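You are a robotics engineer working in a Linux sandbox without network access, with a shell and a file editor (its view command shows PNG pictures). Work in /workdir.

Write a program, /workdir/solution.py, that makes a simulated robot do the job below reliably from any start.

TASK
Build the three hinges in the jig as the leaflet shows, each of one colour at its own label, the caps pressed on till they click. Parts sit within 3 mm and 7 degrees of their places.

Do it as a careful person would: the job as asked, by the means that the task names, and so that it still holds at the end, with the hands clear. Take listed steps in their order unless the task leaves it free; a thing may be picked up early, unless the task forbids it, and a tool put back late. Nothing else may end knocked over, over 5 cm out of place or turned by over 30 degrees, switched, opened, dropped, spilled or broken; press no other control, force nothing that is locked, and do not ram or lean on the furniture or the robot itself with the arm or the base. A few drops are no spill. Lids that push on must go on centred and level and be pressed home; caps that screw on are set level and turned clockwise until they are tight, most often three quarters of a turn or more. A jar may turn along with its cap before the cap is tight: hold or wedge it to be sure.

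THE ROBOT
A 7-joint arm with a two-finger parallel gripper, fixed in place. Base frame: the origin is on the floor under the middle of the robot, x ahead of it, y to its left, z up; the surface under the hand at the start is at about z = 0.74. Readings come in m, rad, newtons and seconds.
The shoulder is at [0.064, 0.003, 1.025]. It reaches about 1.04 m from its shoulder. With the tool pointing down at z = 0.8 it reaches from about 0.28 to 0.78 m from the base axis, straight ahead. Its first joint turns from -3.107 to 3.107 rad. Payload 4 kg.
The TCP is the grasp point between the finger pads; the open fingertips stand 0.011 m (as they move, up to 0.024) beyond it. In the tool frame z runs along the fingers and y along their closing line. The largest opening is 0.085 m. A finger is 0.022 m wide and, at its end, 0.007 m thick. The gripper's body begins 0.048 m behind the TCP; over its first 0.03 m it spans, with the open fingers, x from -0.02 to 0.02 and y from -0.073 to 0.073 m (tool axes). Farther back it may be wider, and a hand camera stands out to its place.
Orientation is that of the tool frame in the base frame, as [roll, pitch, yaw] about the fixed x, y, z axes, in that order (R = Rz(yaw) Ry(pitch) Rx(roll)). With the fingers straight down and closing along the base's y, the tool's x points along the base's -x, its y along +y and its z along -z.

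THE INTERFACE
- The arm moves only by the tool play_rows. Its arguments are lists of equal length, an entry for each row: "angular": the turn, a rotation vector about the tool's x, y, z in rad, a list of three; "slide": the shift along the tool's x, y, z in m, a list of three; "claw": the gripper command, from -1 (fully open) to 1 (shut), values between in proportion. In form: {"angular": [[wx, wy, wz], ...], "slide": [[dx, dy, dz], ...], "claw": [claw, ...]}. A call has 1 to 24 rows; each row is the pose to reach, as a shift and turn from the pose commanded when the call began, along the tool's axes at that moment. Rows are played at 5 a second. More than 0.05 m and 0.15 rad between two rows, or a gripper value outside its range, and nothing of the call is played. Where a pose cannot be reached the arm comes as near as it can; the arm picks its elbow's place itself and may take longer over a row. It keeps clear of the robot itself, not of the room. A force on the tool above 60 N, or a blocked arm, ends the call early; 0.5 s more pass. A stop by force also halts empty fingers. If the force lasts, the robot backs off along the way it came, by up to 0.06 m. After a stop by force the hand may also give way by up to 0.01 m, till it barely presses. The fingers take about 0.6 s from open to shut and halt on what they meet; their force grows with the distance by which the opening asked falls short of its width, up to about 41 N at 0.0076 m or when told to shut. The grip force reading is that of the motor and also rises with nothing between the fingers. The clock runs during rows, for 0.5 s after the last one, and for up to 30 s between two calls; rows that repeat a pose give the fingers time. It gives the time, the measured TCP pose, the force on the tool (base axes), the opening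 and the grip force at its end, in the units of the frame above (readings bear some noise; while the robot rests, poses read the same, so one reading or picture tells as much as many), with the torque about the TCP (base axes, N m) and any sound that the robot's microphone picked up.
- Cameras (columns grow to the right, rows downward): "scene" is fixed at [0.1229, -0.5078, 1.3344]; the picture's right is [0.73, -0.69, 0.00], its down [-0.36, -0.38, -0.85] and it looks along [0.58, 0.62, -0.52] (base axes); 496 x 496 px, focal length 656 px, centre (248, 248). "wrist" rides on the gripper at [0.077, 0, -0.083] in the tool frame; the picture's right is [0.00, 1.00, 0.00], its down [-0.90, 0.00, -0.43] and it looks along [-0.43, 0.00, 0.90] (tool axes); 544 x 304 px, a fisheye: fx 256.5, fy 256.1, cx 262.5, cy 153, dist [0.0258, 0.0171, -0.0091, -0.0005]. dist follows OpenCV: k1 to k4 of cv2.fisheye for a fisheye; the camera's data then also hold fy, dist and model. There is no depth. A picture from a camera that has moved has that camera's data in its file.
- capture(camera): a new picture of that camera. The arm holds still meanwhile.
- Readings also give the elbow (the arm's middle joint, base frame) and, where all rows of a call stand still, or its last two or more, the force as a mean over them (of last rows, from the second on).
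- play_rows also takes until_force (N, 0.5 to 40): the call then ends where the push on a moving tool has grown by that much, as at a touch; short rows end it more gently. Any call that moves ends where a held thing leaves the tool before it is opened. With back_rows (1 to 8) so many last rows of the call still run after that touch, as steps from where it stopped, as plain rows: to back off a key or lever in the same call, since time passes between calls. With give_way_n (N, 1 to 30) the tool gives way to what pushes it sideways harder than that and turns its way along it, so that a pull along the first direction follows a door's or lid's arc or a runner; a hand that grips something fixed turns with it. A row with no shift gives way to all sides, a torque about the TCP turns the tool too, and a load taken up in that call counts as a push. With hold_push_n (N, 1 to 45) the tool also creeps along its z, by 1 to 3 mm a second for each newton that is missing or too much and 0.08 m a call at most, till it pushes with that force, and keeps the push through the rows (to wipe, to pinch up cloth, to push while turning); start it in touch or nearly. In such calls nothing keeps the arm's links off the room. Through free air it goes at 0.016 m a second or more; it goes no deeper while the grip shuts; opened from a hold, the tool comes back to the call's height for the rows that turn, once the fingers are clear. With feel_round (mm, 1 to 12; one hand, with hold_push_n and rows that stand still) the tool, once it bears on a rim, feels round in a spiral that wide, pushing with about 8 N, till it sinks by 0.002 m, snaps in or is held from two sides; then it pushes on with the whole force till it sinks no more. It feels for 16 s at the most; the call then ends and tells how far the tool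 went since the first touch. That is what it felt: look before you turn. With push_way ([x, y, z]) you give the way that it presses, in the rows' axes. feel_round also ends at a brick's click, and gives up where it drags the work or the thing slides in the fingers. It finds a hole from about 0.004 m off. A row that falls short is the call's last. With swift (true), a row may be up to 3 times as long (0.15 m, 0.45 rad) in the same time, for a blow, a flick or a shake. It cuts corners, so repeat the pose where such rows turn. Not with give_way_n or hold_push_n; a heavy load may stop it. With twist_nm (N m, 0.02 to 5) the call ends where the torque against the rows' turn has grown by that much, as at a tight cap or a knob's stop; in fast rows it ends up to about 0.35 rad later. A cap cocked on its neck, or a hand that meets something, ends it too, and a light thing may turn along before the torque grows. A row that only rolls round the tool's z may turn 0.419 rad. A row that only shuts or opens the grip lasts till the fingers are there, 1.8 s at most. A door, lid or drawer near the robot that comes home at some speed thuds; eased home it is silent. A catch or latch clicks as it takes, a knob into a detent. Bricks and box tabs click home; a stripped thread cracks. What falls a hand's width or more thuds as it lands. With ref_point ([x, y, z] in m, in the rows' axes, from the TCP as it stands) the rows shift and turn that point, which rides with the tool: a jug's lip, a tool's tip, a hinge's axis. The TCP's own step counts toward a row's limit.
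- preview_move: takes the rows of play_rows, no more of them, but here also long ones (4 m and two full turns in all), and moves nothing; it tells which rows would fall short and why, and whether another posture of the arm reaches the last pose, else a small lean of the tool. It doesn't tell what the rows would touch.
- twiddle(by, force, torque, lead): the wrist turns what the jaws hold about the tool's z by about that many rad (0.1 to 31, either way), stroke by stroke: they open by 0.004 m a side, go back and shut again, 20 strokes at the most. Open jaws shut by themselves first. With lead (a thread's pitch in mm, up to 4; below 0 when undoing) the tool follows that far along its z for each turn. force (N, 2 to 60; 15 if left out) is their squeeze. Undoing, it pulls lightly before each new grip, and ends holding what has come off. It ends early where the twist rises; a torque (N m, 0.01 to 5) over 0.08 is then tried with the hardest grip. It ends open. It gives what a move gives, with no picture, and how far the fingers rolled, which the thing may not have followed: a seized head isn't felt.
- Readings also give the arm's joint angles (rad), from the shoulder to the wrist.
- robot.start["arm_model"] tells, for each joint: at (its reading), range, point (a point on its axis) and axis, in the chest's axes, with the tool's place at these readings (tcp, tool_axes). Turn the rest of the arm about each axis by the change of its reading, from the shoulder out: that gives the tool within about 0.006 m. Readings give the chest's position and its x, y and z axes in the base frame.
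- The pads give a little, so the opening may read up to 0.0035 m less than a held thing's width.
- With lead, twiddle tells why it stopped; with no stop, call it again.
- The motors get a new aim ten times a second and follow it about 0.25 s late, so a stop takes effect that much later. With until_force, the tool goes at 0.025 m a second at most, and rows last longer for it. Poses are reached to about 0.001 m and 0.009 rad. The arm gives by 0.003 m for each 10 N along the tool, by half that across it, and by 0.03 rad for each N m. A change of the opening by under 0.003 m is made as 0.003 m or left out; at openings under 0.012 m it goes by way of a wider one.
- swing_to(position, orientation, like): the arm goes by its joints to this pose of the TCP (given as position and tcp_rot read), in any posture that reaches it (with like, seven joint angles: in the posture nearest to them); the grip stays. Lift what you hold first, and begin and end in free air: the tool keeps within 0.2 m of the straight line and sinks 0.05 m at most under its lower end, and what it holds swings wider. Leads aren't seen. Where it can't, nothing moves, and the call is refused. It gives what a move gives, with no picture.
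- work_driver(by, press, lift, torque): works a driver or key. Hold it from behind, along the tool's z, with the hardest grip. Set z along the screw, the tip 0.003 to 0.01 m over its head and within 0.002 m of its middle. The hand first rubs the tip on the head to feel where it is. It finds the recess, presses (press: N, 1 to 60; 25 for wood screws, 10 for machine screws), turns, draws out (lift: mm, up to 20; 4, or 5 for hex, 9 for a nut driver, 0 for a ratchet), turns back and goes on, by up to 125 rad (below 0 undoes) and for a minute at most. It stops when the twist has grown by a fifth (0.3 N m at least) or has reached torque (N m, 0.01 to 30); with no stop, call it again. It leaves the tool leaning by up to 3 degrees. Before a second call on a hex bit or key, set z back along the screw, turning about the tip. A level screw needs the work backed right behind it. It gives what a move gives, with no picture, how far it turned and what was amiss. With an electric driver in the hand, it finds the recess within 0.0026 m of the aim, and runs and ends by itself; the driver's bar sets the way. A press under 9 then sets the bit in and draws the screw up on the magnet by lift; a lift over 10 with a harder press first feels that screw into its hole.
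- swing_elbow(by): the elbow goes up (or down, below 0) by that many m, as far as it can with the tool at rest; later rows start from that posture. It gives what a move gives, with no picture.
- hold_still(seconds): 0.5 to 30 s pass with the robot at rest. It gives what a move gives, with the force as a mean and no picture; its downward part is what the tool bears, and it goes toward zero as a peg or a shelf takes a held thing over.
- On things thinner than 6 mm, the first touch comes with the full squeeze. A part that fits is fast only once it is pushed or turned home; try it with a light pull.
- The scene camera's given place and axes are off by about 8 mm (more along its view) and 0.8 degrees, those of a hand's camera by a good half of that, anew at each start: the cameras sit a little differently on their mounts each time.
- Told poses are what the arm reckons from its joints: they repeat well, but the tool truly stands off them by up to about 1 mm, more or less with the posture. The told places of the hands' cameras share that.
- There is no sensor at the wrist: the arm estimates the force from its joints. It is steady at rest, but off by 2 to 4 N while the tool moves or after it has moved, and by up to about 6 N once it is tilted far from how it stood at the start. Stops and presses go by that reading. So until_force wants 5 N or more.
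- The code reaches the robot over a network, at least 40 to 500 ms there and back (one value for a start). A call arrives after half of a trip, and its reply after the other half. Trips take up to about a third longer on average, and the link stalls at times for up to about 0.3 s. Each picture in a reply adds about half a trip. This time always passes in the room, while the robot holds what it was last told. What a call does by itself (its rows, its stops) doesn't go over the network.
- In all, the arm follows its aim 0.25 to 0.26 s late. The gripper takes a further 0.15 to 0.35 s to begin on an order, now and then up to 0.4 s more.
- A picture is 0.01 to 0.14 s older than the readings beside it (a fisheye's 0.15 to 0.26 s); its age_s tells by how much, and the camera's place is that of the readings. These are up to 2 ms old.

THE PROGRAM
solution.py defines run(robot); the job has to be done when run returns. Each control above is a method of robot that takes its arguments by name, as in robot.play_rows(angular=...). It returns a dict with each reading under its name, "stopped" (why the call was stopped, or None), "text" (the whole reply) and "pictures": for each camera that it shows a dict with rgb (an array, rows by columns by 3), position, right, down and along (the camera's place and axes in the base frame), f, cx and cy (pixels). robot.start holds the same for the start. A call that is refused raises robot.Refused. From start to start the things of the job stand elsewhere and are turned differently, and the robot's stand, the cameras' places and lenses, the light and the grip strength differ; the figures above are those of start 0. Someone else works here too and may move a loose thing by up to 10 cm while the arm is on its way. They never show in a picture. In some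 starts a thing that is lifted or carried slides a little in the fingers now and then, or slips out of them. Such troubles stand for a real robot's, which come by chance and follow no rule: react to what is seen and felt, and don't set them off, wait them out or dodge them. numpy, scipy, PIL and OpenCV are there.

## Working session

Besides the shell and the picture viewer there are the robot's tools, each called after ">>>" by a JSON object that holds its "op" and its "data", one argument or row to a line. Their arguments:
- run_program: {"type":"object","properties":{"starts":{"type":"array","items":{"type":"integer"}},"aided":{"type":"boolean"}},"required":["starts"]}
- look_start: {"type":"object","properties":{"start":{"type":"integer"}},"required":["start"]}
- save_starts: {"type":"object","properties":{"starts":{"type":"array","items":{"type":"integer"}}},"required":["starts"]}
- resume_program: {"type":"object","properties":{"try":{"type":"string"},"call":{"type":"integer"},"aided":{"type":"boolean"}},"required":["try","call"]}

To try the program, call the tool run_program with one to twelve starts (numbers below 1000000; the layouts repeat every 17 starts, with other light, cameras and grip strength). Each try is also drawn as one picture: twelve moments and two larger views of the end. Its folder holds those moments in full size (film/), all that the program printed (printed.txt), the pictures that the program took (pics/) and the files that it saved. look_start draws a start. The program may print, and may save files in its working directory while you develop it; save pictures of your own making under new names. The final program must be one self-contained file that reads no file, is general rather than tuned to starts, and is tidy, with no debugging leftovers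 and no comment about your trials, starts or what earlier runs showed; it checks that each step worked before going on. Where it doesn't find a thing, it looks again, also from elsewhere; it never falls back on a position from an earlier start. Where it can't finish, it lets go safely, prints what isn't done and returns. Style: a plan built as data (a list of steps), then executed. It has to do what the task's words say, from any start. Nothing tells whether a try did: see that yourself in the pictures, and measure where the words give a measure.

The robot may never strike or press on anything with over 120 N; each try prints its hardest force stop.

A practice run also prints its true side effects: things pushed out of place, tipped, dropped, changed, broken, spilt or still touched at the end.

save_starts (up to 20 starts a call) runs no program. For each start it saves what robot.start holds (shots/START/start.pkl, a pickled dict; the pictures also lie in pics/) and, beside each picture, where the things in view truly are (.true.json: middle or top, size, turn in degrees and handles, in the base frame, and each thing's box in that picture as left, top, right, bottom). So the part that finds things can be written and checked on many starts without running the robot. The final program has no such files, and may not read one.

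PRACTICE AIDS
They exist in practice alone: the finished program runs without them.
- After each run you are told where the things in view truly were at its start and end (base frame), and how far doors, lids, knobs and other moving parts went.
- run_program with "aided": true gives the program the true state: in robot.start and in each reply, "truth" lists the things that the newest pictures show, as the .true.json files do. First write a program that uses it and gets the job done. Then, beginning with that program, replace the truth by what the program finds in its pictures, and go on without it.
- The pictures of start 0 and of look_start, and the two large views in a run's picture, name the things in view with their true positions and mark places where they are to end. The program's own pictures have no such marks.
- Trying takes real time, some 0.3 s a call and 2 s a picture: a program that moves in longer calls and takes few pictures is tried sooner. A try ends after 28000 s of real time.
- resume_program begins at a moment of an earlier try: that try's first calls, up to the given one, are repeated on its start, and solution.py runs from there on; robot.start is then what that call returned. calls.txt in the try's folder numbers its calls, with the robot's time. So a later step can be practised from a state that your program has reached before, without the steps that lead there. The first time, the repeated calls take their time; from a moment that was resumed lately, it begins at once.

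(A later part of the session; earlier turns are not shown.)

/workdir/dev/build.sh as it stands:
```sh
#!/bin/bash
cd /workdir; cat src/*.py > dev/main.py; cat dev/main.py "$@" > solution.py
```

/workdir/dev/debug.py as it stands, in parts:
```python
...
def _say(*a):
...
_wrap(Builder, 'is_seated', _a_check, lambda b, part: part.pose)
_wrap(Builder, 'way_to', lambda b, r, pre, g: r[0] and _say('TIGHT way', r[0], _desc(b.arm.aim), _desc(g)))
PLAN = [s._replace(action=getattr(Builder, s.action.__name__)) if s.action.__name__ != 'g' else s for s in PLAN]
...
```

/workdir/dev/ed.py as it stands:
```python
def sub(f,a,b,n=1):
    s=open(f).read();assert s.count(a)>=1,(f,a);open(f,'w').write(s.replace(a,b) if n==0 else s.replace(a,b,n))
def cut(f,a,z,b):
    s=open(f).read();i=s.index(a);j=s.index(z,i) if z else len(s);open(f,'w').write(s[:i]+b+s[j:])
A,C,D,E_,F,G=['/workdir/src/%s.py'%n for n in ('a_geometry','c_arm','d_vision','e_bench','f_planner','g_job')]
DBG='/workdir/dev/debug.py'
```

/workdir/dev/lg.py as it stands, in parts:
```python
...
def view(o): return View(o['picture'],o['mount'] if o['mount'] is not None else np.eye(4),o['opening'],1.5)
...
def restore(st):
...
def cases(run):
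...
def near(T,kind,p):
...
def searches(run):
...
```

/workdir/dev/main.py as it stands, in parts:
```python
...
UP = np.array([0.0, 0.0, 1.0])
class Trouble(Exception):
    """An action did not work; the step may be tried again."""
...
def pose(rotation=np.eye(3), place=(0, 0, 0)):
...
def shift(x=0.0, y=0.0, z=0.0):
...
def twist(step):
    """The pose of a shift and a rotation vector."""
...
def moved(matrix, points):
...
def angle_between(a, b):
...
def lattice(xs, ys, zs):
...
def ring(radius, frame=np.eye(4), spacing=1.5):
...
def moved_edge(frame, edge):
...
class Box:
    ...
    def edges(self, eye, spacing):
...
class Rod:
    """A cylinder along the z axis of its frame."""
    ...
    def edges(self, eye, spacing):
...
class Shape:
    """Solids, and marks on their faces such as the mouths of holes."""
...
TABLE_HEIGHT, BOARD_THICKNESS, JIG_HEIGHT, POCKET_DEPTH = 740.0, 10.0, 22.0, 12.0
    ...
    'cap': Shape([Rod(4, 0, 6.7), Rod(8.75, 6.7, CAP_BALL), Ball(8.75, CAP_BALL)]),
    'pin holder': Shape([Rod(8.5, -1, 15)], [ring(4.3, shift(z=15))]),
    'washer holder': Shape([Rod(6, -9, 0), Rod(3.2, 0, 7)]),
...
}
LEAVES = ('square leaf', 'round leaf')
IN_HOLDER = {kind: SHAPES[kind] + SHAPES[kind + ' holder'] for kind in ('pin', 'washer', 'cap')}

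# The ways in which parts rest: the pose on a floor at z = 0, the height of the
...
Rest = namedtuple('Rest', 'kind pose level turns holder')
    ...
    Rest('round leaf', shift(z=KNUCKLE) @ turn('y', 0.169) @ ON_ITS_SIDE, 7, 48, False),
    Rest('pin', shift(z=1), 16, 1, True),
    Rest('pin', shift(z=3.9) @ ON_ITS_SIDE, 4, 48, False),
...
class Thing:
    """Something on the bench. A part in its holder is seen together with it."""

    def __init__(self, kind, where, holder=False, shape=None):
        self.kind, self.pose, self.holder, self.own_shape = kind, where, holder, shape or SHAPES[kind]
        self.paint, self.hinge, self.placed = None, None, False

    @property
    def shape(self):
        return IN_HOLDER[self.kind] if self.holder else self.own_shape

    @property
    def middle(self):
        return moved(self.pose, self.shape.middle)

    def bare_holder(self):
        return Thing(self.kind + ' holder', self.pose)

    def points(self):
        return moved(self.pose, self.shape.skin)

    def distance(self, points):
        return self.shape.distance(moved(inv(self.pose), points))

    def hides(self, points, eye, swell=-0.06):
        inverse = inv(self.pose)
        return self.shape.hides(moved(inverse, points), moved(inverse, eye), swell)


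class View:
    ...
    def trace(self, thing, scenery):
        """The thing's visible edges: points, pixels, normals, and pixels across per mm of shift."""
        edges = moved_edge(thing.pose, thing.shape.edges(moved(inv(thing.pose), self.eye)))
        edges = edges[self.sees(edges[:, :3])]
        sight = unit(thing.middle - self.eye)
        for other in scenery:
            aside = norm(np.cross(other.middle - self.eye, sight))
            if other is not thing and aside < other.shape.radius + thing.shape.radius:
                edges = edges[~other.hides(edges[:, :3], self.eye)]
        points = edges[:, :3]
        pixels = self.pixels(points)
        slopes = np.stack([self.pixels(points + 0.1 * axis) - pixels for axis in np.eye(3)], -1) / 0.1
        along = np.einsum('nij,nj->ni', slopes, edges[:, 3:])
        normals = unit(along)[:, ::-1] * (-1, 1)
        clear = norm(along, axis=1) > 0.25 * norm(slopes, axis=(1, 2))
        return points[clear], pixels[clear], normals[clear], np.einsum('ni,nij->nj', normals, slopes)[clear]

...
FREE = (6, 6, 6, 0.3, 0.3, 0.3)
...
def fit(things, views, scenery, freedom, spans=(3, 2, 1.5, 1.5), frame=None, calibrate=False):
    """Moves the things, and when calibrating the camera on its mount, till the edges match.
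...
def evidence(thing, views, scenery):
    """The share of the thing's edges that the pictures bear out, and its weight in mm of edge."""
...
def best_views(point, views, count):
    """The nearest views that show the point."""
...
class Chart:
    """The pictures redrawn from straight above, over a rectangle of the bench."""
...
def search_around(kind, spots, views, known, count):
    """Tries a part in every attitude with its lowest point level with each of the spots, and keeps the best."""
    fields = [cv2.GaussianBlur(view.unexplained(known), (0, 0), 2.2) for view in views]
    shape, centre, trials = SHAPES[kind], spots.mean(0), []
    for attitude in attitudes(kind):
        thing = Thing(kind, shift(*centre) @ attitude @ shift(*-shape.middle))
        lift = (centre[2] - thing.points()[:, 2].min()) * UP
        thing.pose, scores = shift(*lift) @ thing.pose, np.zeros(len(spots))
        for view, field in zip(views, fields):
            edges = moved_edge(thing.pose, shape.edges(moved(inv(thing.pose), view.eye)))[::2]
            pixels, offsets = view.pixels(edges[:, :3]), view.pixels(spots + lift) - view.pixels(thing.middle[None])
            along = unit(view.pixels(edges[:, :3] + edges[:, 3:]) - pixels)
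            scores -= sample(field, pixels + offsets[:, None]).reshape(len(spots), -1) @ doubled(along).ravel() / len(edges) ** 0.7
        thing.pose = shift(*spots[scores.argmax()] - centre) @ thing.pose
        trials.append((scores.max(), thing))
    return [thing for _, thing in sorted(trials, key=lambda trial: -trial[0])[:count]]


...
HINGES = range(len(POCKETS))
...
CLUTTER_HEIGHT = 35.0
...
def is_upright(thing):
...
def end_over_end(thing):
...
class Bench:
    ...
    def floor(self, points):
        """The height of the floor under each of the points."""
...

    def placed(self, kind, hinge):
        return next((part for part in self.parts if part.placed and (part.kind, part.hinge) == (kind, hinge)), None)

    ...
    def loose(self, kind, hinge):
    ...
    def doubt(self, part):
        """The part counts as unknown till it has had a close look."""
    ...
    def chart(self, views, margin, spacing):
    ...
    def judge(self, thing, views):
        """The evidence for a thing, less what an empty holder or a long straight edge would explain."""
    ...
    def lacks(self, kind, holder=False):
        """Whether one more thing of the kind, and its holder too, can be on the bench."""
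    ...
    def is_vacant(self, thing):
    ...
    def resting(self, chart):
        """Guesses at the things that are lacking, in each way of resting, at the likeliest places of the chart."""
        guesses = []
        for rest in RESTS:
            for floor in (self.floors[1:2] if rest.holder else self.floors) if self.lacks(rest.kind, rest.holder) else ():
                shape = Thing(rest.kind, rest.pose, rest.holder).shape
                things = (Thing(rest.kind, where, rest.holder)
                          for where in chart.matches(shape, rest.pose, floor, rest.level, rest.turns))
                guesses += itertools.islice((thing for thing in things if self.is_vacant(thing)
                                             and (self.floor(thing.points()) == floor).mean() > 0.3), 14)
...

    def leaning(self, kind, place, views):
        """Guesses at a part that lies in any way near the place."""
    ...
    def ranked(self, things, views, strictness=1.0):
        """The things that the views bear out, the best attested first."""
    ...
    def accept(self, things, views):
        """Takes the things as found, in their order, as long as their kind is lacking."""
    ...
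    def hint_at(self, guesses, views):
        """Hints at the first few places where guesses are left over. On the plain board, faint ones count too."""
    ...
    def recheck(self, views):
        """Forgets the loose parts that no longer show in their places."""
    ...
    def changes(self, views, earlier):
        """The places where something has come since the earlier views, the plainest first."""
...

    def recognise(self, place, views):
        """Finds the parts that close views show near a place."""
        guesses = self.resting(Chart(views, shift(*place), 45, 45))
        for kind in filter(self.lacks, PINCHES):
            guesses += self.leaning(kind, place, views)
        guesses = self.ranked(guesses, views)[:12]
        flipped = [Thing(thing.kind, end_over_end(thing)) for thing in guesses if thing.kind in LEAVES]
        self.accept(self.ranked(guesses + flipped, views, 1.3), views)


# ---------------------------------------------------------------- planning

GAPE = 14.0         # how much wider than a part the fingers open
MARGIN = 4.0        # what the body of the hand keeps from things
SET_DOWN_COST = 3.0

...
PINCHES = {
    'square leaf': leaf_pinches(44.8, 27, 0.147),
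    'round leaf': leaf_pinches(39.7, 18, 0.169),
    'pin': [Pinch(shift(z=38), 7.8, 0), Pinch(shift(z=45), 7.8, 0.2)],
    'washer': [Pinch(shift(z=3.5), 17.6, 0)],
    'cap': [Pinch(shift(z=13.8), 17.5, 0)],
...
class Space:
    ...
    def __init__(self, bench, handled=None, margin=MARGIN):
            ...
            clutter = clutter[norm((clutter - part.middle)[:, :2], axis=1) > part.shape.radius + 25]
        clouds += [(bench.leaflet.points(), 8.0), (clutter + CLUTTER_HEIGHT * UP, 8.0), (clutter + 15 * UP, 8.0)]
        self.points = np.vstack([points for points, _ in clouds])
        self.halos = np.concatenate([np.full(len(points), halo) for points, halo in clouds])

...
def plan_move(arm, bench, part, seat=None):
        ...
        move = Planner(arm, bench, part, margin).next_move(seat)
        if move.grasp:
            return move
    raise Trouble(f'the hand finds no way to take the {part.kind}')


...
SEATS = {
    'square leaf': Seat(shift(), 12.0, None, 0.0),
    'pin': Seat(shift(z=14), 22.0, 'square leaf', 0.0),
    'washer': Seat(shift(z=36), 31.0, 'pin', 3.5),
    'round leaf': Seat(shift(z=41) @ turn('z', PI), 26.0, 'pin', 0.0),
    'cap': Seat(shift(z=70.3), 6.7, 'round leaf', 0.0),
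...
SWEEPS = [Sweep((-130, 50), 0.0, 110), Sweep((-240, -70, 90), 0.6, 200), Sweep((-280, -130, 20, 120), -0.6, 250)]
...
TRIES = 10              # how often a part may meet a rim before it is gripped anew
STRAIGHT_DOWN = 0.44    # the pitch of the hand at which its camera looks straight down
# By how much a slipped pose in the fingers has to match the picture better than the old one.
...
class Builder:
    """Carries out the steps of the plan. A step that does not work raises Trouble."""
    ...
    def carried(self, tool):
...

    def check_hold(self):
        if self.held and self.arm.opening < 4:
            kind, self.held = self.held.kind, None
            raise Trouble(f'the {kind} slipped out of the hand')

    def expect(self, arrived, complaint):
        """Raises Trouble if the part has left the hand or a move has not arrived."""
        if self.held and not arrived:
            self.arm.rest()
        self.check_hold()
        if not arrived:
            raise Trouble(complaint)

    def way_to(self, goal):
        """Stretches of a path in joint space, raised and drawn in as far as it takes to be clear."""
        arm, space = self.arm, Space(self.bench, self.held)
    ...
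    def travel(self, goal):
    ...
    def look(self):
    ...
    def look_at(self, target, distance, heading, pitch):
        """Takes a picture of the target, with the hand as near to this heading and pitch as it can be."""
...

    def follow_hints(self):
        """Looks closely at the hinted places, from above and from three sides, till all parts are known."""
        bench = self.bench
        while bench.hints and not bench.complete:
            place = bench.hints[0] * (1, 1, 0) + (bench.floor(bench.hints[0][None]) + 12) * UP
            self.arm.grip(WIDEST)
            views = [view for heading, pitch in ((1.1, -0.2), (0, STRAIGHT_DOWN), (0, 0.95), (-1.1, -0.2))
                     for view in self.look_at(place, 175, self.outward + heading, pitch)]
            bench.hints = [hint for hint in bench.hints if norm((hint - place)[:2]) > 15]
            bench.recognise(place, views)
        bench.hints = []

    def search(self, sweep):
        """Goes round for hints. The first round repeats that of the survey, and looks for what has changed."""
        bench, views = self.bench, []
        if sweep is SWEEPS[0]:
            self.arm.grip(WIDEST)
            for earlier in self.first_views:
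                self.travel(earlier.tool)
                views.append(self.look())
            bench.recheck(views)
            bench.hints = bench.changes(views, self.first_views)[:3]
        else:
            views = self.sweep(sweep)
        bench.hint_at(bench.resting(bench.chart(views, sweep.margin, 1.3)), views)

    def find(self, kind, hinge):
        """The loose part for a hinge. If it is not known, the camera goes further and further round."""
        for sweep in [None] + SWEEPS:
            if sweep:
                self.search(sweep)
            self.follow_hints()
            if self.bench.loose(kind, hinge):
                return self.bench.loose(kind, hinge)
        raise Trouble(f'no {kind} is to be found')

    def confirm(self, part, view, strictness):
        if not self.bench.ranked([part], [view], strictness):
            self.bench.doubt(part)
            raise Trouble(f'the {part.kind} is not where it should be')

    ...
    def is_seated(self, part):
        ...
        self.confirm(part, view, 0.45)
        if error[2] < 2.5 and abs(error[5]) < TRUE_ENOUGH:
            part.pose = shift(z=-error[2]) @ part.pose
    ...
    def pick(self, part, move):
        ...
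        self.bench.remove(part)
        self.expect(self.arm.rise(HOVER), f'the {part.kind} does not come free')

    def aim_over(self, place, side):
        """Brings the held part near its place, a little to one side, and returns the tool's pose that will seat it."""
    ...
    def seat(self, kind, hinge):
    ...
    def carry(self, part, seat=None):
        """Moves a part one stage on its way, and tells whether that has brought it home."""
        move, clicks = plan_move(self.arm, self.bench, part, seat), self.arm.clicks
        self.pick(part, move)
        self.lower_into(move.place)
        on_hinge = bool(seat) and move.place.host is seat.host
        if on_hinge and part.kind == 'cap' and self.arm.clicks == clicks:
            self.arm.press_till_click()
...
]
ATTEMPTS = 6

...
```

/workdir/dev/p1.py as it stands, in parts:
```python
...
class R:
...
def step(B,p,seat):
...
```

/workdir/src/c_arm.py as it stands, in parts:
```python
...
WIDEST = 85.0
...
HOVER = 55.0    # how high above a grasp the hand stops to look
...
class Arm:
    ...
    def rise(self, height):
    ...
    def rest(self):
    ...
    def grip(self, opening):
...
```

```bash
cd /workdir && cat > dev/p4.py <<'E'
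from p1 import *
def benches(pats):
    for pat in pats:
      for run in sorted(glob.glob('/workdir/runs/'+pat+'*')):
        name=run.split('/')[-1];S=[o for o in LOG(name) if o.get('tag')=='state' and len(o['state']['parts'])==15 and not any(p['placed'] for p in o['state']['parts'])]
        if S: yield name,restore(S[0]['state'])
if __name__=='__main__':
  for name,b in benches(sys.argv[1:]):
    B=Builder(R(int(name[9:])));B.bench=b;print('==',name,int(name[9:])%17)
    for p in [p for p in b.parts if not is_upright(p)]:
        for _ in range(2):
            if not is_upright(p) and step(B,p,None) is None: break
    for kind in SEATS:
        for h in HINGES:
            p=min([p for p in b.parts if p.kind==kind and not p.placed and p.hinge in (h,None)],key=lambda p:p.hinge is None);p.hinge=h;seat=B.seat(kind,h)
            for n in range(4):
                r=step(B,p,seat)
                if r is None: p.pose=seat.pose;p.holder=False
                if r is not False: p.placed=True;break
E
(dev/py dev/p4.py 013 014_start34 > tmp/p4a.txt 2>&1 &) ; dev/py dev/p4.py 014_start4[018] 014_start39 015_start5[23] > tmp/p4b.txt 2>&1; sleep 20; cat tmp/p4a.txt tmp/p4b.txt
```

```text
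== 013_start13 13
   square leaf m4 c0.5 g0.4 w18 r546 p0 h2 -> r527 p-16 h30 stand 0.2s
   round leaf m4 c2.7 g1.4 w48 r861 p25 h-18 -> r693 p25 h-0 seat 0.3s
== 013_start16 16
   square leaf m4 c5.3 g3.2 w54 r532 p-33 h-72 -> r537 p57 h-52 stand 0.5s
== 013_start4 4
   round leaf m4 c4.9 g3.2 w48 r903 p49 h-39 -> r523 p-41 h-50 stand 0.2s
   cap m4 c6.1 g0.5 w18 r719 p8 h-49 -> r518 p12 h-150 bed 4.4s
   cap m4 c2.4 g0.8 w18 r522 p53 h30 -> r668 p-33 h-180 stand 0.3s
   square leaf m4 c2.5 g1.4 w54 r738 p16 h-137 -> r785 p16 h-30 seat 0.8s
   round leaf m4 c4.6 g0.4 w18 r783 p-25 h45 -> r527 p-25 h-60 stand 2.2s
== 013_start5 5
   square leaf m4 c10.4 g2.7 w54 r542 p-0 h28 -> r546 p0 h150 bed 1.0s
   square leaf m4 c5.3 g3.2 w54 r546 p-33 h-30 -> r578 p57 h-22 stand 0.3s
   cap m4 c5.8 g0.5 w18 r746 p-0 h38 -> r547 p4 h-30 bed 3.6s
   cap m4 c2.2 g0.8 w18 r555 p-45 h-30 -> r698 p41 h120 stand 0.2s
   round leaf m4 c3.0 g0.7 w18 r898 p33 h53 -> r753 p33 h-48 seat 0.3s
   round leaf m4 c5.2 g1.4 w48 r822 p16 h28 -> r568 p16 h-60 stand 1.4s
== 014_start34 0
   cap m4 c3.1 g1.3 w18 r598 p45 h-97 -> r587 p-49 h-120 stand 0.3s
== 014_start40 6
   round leaf m4 c11.9 g2.8 w48 r818 p16 h3 -> r504 p16 h120 bed 1.0s
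   round leaf m4 c4.8 g3.2 w48 r506 p-41 h120 -> r532 p49 h-50 stand 0.4s
== 014_start41 7
   square leaf m4 c10.5 g2.7 w54 r553 p-0 h0 -> r523 p0 h-90 bed 1.0s
   square leaf m4 c4.8 g3.2 w54 r526 p-41 h90 -> r538 p49 h-142 stand 0.4s
   cap m4 c4.0 g1.3 w18 r625 p45 h80 -> r620 p-49 h-90 stand 1.2s
== 014_start48 14
   cap m4 c6.3 g0.5 w18 r661 p-12 h112 -> r499 p-4 h-90 bed 4.9s
   cap m4 c2.2 g0.8 w18 r504 p-45 h-90 -> r632 p41 h75 stand 0.2s
== 014_start39 5
   square leaf m4 c10.4 g2.7 w54 r541 p-0 h27 -> r545 p0 h150 bed 1.0s
   square leaf m4 c5.3 g3.2 w54 r545 p-33 h-30 -> r577 p57 h-22 stand 0.3s
   cap m4 c5.9 g0.5 w18 r743 p4 h38 -> r524 p12 h120 bed 4.1s
   cap m4 c2.3 g0.8 w18 r524 p-45 h120 -> r697 p41 h120 stand 0.2s
   round leaf m4 c3.0 g0.7 w18 r897 p33 h53 -> r752 p33 h-48 seat 0.3s
   round leaf m4 c5.2 g1.1 w18 r825 p-25 h145 -> r527 p-25 h58 stand 1.3s
== 015_start52 1
== 015_start53 2
```

```bash
cd /workdir && dev/py dev/z3.py
```

```text
015_start52 [0.618, 0.062, 0.763] 112 [0.008, 0.008, 0.053]
   [0.3 0.2 0.2] 68 [ 0.36 20.92] [ 0.36 20.92] [130. 134. 132.]
   [ 0.9 -0.1 -6.2] 83 [ 0.33 11.69] [ 0.33 11.69] [115. 120. 121.]
   [  1.2   0.6 -15.8] 93 [0.3  8.51] [0.3  8.51] [100. 110. 118.]
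015_start55 [0.464, -0.45, 0.754] 90 [0.008, 0.008, 0.053]
   [1.8 0.7 0.8] 91 [ 0.37 22.48] [ 0.37 22.48] [121. 124. 122.]
   [2.2 0.9 1.9] 87 [ 0.32 15.19] [ 0.32 15.19] [114. 117. 117.]
   [2.3 1.1 1.6] 92 [ 0.31 14.51] [ 0.3  13.93] [117. 119. 117.]
015_start67 [0.562, 0.256, 0.754] 90 [0.008, 0.008, 0.053]
   [-0.7  1.   0.9] 89 [ 0.36 21.2 ] [ 0.36 21.2 ] [137. 129. 129.]
   [-0.6  1.5  0.8] 90 [ 0.33 16.64] [ 0.33 16.64] [135. 127. 124.]
   [0.  3.5 2.7] 85 [ 0.29 11.27] [ 0.29 11.27] [88. 86. 90.]
015_start67 [0.638, 0.107, 0.8] 0 [0.008, 0.008, 0.053]
   [ 21.4  -3.2 -27.1] 90 [ 0.37 14.47] [0.1  3.98] [57. 81. 58.]
   [-28.7 -12.5 -29.2] 93 [0.48 8.09] [0.39 6.65] [176. 166. 157.]
   [-25.6 -40.  -57.4] 83 [0.34 8.03] [0.05 1.08] [ 96. 117.  97.]
```

View /workdir/tmp/a.png

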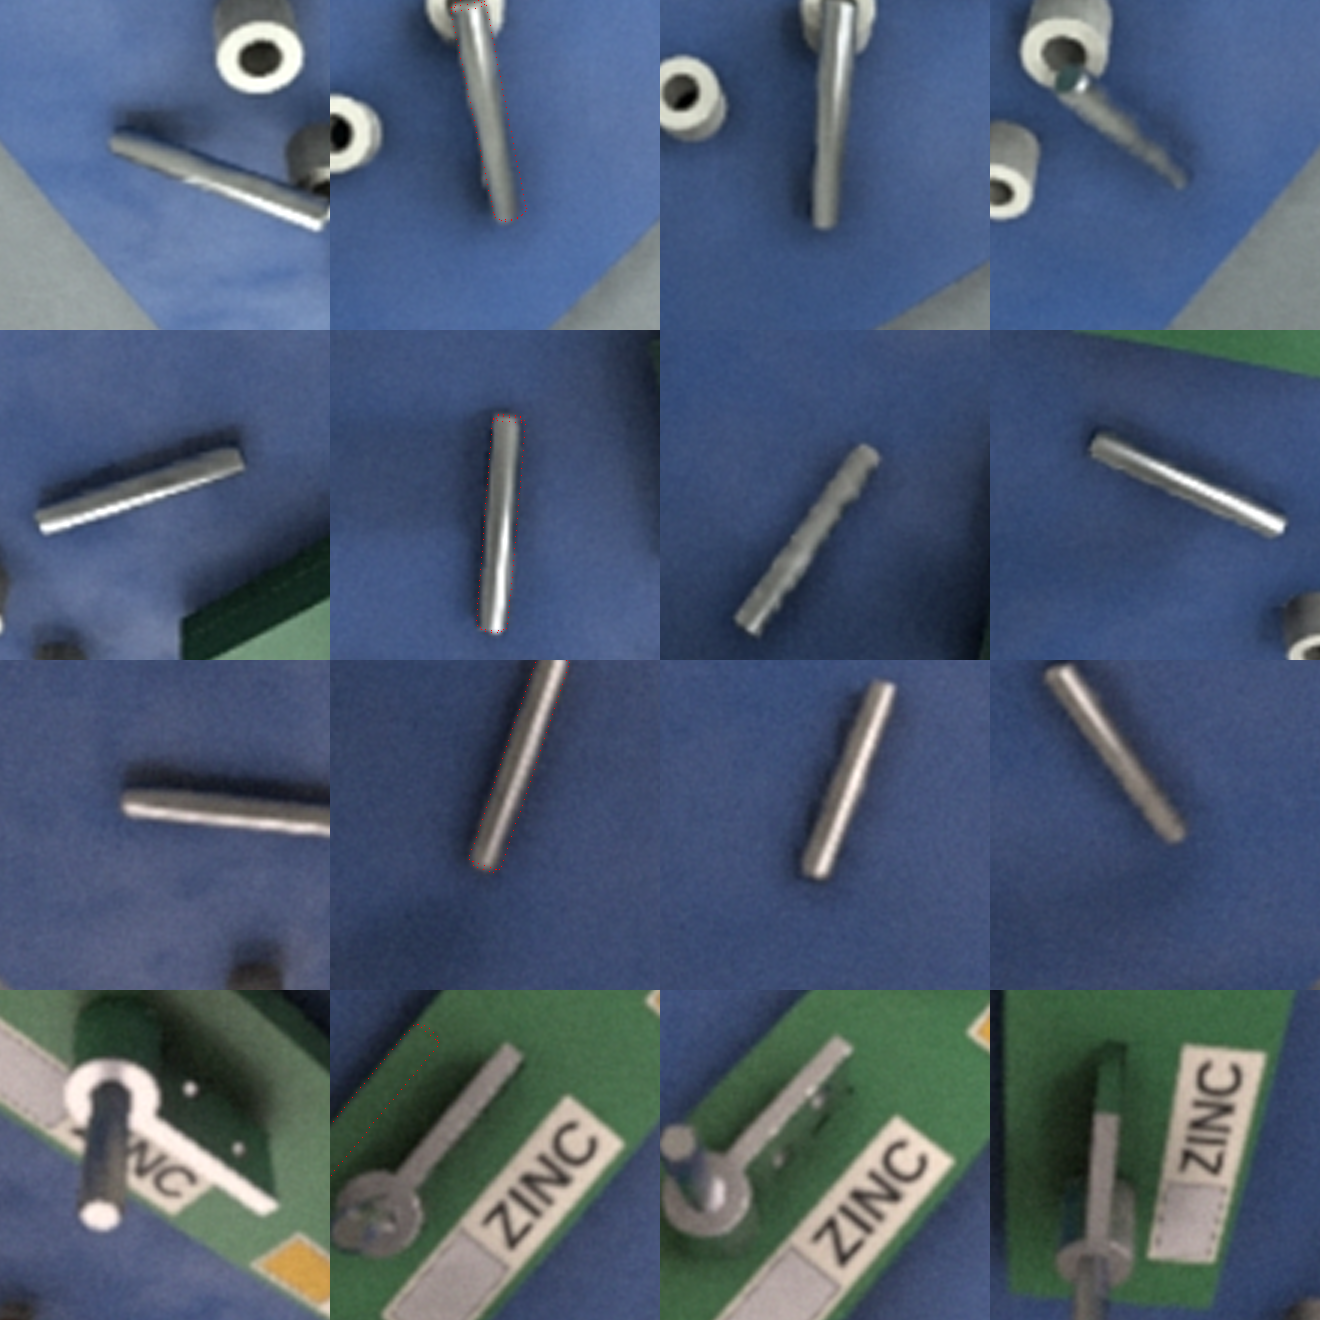

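```bash
cd /workdir && dev/py - <<'E'
from lg import *
for run,n0 in (('015_start52',236),('015_start55',580),('015_start67',571)):
    for n,b,p,vs,T in cases(run):
        if n!=n0: continue
        t=near(T,'pin',p);c=np.array(t['centre'])*1e3
        G=b.resting(Chart(vs,shift(*p),45,45))+b.leaning('pin',p,vs);G=[g for g in G if g.kind=='pin']
        g=max(G,key=lambda g:evidence(g,vs,b.scenery).weight)
        for r in (3.9,3.4,3.1,2.9,2.7,2.5):
            h=Thing('pin',g.pose,shape=Shape([Rod(r,0.3,52.7)]));fit([h],vs,b.scenery,FREE,(4,3,3,2,2,1.5,1.5))
            print(run,r,(h.middle-c).round(1),round(math.degrees(angle_between(h.pose[:3,2],UP))),np.round(evidence(h,vs,b.scenery),2),[round(float(evidence(h,[v],b.scenery).share),2) for v in vs])
E
```

```text
015_start52 3.9 [ 0.2 -0.  -0.6] 66 [ 0.43 29.3 ] [0.52, 0.44, 0.44, 0.34]
015_start52 3.4 [ 0.3  0.5 -0.3] 66 [ 0.48 34.09] [0.56, 0.5, 0.49, 0.37]
015_start52 3.1 [0.3 0.6 0.2] 66 [ 0.49 35.74] [0.58, 0.49, 0.55, 0.35]
015_start52 2.9 [0.4 0.8 0.7] 66 [ 0.54 41.78] [0.67, 0.57, 0.63, 0.32]
015_start52 2.7 [0.4 1.  1. ] 67 [ 0.6 47.8] [0.67, 0.68, 0.72, 0.33]
015_start52 2.5 [0.4 1.1 1.3] 68 [ 0.62 49.9 ] [0.6, 0.74, 0.75, 0.4]
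015_start55 3.9 [1.8 0.4 0.3] 90 [ 0.42 26.92] [0.48, 0.33, 0.48, 0.38]
015_start55 3.4 [2.1 0.5 1.7] 91 [ 0.55 43.46] [0.73, 0.51, 0.56, 0.38]
015_start55 3.1 [2.4 0.7 2.1] 91 [ 0.71 64.65] [0.84, 0.74, 0.71, 0.56]
015_start55 2.9 [2.3 0.8 2.1] 90 [ 0.76 70.33] [0.77, 0.86, 0.73, 0.68]
015_start55 2.7 [2.2 0.9 1.8] 90 [ 0.74 65.44] [0.56, 0.88, 0.71, 0.79]
015_start55 2.5 [2.3 1.1 1.5] 91 [ 0.68 57.34] [0.63, 0.75, 0.61, 0.73]
015_start67 3.9 [-0.8  0.9 -0.2] 89 [ 0.4  24.57] [0.45, 0.41, 0.37, 0.39]
015_start67 3.4 [-0.7  1.3  1.2] 89 [ 0.61 50.98] [0.75, 0.63, 0.65, 0.42]
015_start67 3.1 [-0.6  1.4  1.2] 90 [ 0.68 59.33] [0.76, 0.78, 0.78, 0.42]
015_start67 2.9 [-0.6  1.5  1.6] 90 [ 0.66 56.48] [0.63, 0.84, 0.72, 0.48]
015_start67 2.7 [-0.5  1.5  2.2] 90 [ 0.63 51.13] [0.51, 0.79, 0.58, 0.65]
015_start67 2.5 [-0.6  1.6  2.8] 90 [ 0.58 44.35] [0.46, 0.64, 0.45, 0.77]
```

```bash
cd /workdir && dev/py - <<'E'
from ed import *
sub(A,'''LEAVES = ('square leaf', 'round leaf')
''','''LEAVES = ('square leaf', 'round leaf')
SLIM_PIN = Shape([Rod(2.9, 0.3, 52.7)])
''')
sub(D,'''    @property
    def middle(self):
''','''    @property
    def looks(self):
        """The shape as pictures show it. The flanks of a fallen pin mirror the floor."""
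        return SLIM_PIN if self.kind == 'pin' and abs(self.pose[2, 2]) < 0.8 else self.shape

    @property
    def middle(self):
''')
sub(D,"thing.shape.edges(moved(inv(thing.pose), self.eye))","thing.looks.edges(moved(inv(thing.pose), self.eye))")
sub(D,"moved_edge(thing.pose, shape.edges(moved(inv(thing.pose), view.eye)))[::2]","moved_edge(thing.pose, thing.looks.edges(moved(inv(thing.pose), view.eye)))[::2]")
sub(E_,"Thing(rest.kind, rest.pose, rest.holder).shape","Thing(rest.kind, rest.pose, rest.holder).looks")
E
bash dev/build.sh; cat > dev/z6.py <<'E'
from lg import *
import os
def lost(b,T):
    out=[]
    for t in T:
        if 'jig' in t['name'] or not any(k in t['name'] for k in ('square','round','pin','washer','cap')): continue
        c=np.array(t['centre'])*1e3
        if all(norm(moved(p.pose,p.own_shape.middle)-c)>9 for p in b.parts) and all(norm(c-d)>5 for _,d in out): out.append((t['name']+' %d'%t['tilt'],c))
    return out
def rank(hs,c): return next((i for i,h in enumerate(hs) if norm((h-c)[:2])<28),None)
def all_searches(pats):
    for pat in pats:
        for run in sorted(glob.glob('/workdir/runs/'+pat+'*')):
            name=run.split('/')[-1]
            for n,b,new,old,T in searches(name):
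                if len(new)==len(old): yield name,n,b,new,old,T
if __name__=='__main__':
  for name,n,b,new,old,T in all_searches(sys.argv[1:]):
    t0=time.time();b.hints=[];ch=b.changes(new,old);G=b.resting(b.chart(new,110,1.3));b.hint_at(G,new)
    R=b.ranked([g for g in G if b.is_vacant(g)],new)
    print(name,n,len(ch),[(nm,rank(ch,c),rank(b.hints,c)) for nm,c in lost(b,T)],[(g.kind[:6],np.round(b.judge(g,best_views(g.middle,new,4)),2).tolist(),min([norm((g.middle-c)[:2]) for _,c in lost(b,T)] or [99])<20) for g in R[:3]],'%.0fs'%(time.time()-t0),flush=True)
E
(dev/py dev/z6.py 015_start5 > tmp/o1.txt 2>&1 &) ; dev/py dev/z6.py 015_start6 2>&1 | sed 's/np.True_/T/g;s/np.False_/F/g'; sleep 30; sed 's/np.True_/T/g;s/np.False_/F/g' tmp/o1.txt
```

```text
015_start64 156 23 [('square hinge leaf 90', 0, 0)] [('square', [0.57, 119.86], T), ('square', [0.37, 53.19], F), ('square', [0.36, 36.3], F)] 17s
015_start67 224 128 [('square hinge leaf 90', 0, 0), ('hinge cap 94', 1, 1)] [('square', [0.68, 157.46], T), ('square', [0.35, 42.41], T), ('cap', [0.34, -11.77], T)] 25s
015_start67 409 141 [('square hinge leaf 0', 1, 0)] [('square', [0.54, 105.35], T)] 20s
015_start67 554 132 [('hinge pin 90', 0, 0)] [('pin', [0.45, 27.37], T), ('pin', [0.33, 17.41], F)] 9s
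015_start52 222 49 [('hinge pin 112', 0, None)] [('pin', [0.33, 18.57], F), ('pin', [0.31, 15.66], F), ('pin', [0.3, 14.71], F)] 12s
015_start53 113 23 [('square hinge leaf 0', None, 0)] [('square', [0.53, 99.96], T), ('square', [0.42, 54.03], F), ('square', [0.36, 41.98], F)] 17s
015_start53 251 35 [('square hinge leaf 90', 0, 0)] [('square', [0.71, 174.87], T), ('square', [0.46, 73.41], F), ('square', [0.39, 42.53], F)] 17s
015_start53 406 38 [('square hinge leaf 0', None, 0)] [('square', [0.6, 113.26], T), ('square', [0.41, 54.8], F), ('square', [0.35, 54.78], F)] 21s
015_start53 518 34 [('square hinge leaf 90', 0, 0)] [('square', [0.62, 123.79], T), ('square', [0.38, 50.39], F), ('square', [0.34, 50.38], F)] 13s
015_start53 718 36 [('hinge pin 90', 0, 0)] [('pin', [0.51, 30.31], T), ('pin', [0.33, 11.98], F)] 7s
Traceback (most recent call last):
  File "/workdir/dev/z6.py", line 18, in <module>
    for name,n,b,new,old,T in all_searches(sys.argv[1:]):
                              ~~~~~~~~~~~~^^^^^^^^^^^^^^
  File "/workdir/dev/z6.py", line 15, in all_searches
    for n,b,new,old,T in searches(name):
                         ~~~~~~~~^^^^^^
  File "/workdir/dev/lg.py", line 25, in searches
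    L=LOG(run);looks=[o for o in L if o.get('tag')=='look'];n0=[o for o in L if o.get('tag')=='state'][0]['n']
                                                               ~~~~~~~~~~~~~~~~~~~~~~~~~~~~~~~~~~~~~~~^^^
IndexError: list index out of range
```

```bash
cd /workdir && dev/py - <<'E'
from ed import *
sub(A,"'pin holder': Shape([Rod(8.5, -1, 15)], [ring(4.3, shift(z=15))]),","'pin holder': Shape([Rod(8.5, 0, 16)], [ring(4.3, shift(z=16))]),")
sub(A,"Rest('pin', shift(z=1), 16, 1, True),","Rest('pin', shift(), 16, 1, True),")
cut(E_,"    def recognise(self",None,'''    def recognise(self, place, views):
        """Takes the part that close views show at a place as found. If it lies to one side, that is a new hint."""
        guesses = self.resting(Chart(views, shift(*place), 45, 45))
        for kind in filter(self.lacks, PINCHES):
            guesses += self.leaning(kind, place, views)
        guesses = self.ranked(guesses, views)[:12]
        guesses += [Thing(thing.kind, end_over_end(thing)) for thing in guesses if thing.kind in LEAVES]
        for thing in self.ranked(guesses, views, 1.3):
            if thing.kind == 'cap' or self.judge(thing, views).weight > 15:
                if norm((thing.middle - place)[:2]) < 18:
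                    self.accept([thing], views)
                elif thing.kind in PINCHES and self.lacks(thing.kind) and self.is_vacant(thing):
                    self.hints.insert(0, thing.middle)
                    return
''')
sub(F,'''        clouds += [(bench.leaflet.points(), 8.0), (clutter + CLUTTER_HEIGHT * UP, 8.0), (clutter + 15 * UP, 8.0)]
''','''        patch = lattice(np.arange(-36, 37, 12), np.arange(-36, 37, 12), [10])
        clutter = np.vstack([clutter] + [bench.ground(hint) + patch for hint in bench.hints])
        clouds += [(bench.leaflet.points(), 8.0), (clutter + CLUTTER_HEIGHT * UP, 8.0), (clutter + 15 * UP, 8.0)]
''')
sub(E_,'''    def placed(self, kind, hinge):
''','''    def ground(self, point):
        return point * (1, 1, 0) + self.floor(point[None]) * UP

    def placed(self, kind, hinge):
''')
cut(G,"    def check_hold(self):","    def way_to(",'''    def check_hold(self):
        if self.held and self.arm.reply['stopped']:
            self.arm.rest()
        if self.held and self.arm.opening < 4:
            lost, self.held = self.carried(self.arm.at), None
            self.bench.hints.append(lost.middle)
            raise Trouble(f'the {lost.kind} slipped out of the hand')

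    def expect(self, arrived, complaint):
        """Raises Trouble if the part has left the hand or a move has not arrived."""
        self.check_hold()
        if not arrived:
            raise Trouble(complaint)

''')
cut(G,"    def follow_hints(self):","    def confirm(",'''    def follow_hints(self):
        """Looks closely at the hinted places, from above and from three sides, till all parts are known."""
        bench = self.bench
        for _ in range(CLOSE_LOOKS):
            if bench.complete or not bench.hints:
                break
            place = bench.ground(bench.hints[0]) + 12 * UP
            self.arm.grip(WIDEST)
            views = [view for heading, pitch in ((1.1, -0.2), (0, STRAIGHT_DOWN), (0, 0.85), (-1.1, -0.2))
                     for view in self.look_at(place, 175, self.outward + heading, pitch)]
            bench.hints = [hint for hint in bench.hints if norm((hint - place)[:2]) > 15]
            bench.recognise(place, views)
        bench.hints = []

    def search(self, sweep):
        """Goes round for hints. The first round repeats that of the survey, and looks for what has changed."""
        bench, views, changes = self.bench, [], []
        if sweep is SWEEPS[0]:
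            self.arm.grip(WIDEST)
            for earlier in self.first_views:
                self.travel(earlier.tool)
                views.append(self.look())
            bench.recheck(views)
            changes = bench.changes(views, self.first_views)
        else:
            views = self.sweep(sweep)
        bench.hint_at(bench.resting(bench.chart(views, sweep.margin, 1.3)), views)
        bench.hints[1:1] = changes[:3]

    def find(self, kind, hinge):
        """The loose part for a hinge. Any missing part is searched for, and this one further and further round."""
        for sweep in [None] + SWEEPS:
            if sweep:
                self.search(sweep)
            self.follow_hints()
            if self.bench.loose(kind, hinge) and (sweep or self.bench.complete):
                return self.bench.loose(kind, hinge)
        raise Trouble(f'no {kind} is to be found')

''')
sub(G,"STRAIGHT_DOWN = 0.44 ","CLOSE_LOOKS = 9         # how many hints are followed before the camera goes round again\nSTRAIGHT_DOWN = 0.44 ")
sub(G,"if error[2] < 2.5 and abs","if error[2] < (2.5 if part.kind in LEAVES else 5.5) and abs")
sub(G,'''        self.arm.rise(HOVER)

    def seat(''','''        self.arm.rise(min(HOVER, TABLE_HEIGHT + 250 - self.arm.at[2, 3]))

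    def seat(''')
sub(G,"ATTEMPTS = 6","ATTEMPTS = 10")
sub(G,'''        move, clicks = plan_move(self.arm, self.bench, part, seat), self.arm.clicks
''','''        move, clicks = plan_move(self.arm, self.bench, part, seat), self.arm.clicks
        if not move.grasp:
            self.bench.doubt(part)
            raise Trouble(f'the hand finds no way to take the {part.kind}')
''')
sub(F,'''        if move.grasp:
            return move
    raise Trouble(f'the hand finds no way to take the {part.kind}')
''','''        if move.grasp:
            break
    return move
''')
E
cat > dev/drops.py <<'E'

_rng = None
_aim_over = Builder.aim_over
_drops = []
def _dropping(self, place, side):
    global _rng
    _rng = _rng or np.random.default_rng(int(abs(_R.start['position'][0] * 1e5 + _R.start['pictures']['scene']['rgb'].sum())))
    if side == 10 and place.host and place.host.kind in ('jig', 'square leaf', 'pin', 'round leaf') and _drops.count(self.held.kind) < _MAX.get(self.held.kind, 2) and _rng.random() < 0.6:
        _drops.append(self.held.kind)
        goal = shift(z=place.depth + 18) @ place.pose @ self.grip
        t = _rng.choice([0, _rng.uniform(0, 0.75)])
        where = self.arm.aim.copy(); where[:3, 3] += t * (goal - where)[:3, 3]; where[2, 3] = max(where[2, 3], self.arm.aim[2, 3]) + _rng.uniform(-10 * (t == 0), 15)
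        where = where @ twist(np.r_[0, 0, 0, _rng.normal(0, 0.05, 2), 0])
        self.travel(where)
        self.arm.grip(self.arm.opening + 12); self.arm.grip(0)
        _say('FORCED DROP', self.held.kind, self.arm.at[:3, 3].round())
        self.check_hold()
    return _aim_over(self, place, side)
Builder.aim_over = _dropping
_MAX = {'square leaf': 0}
E
sed -i "s/_wrap(Builder, 'way_to'/_wrap(Builder, 'carry', None, lambda b, *a: _LOG.append(dict(n=_R.n, tag='carry', part=b.bench.parts.index(a[0]), state=_state(b))))\n_wrap(Builder, 'way_to'/" dev/debug.py
bash dev/build.sh dev/debug.py dev/drops.py; python -c "import solution"
```

```text
(no output)
```

```bash
cd /workdir && dev/py - <<'E'
from ed import *
sub(G,"min(HOVER, TABLE_HEIGHT + 250 - self.arm.at[2, 3])","np.clip(TABLE_HEIGHT + 250 - self.arm.at[2, 3], 0, HOVER)")
E
bash dev/build.sh dev/debug.py dev/drops.py; python -c "import solution"
```

```text
(no output)
```

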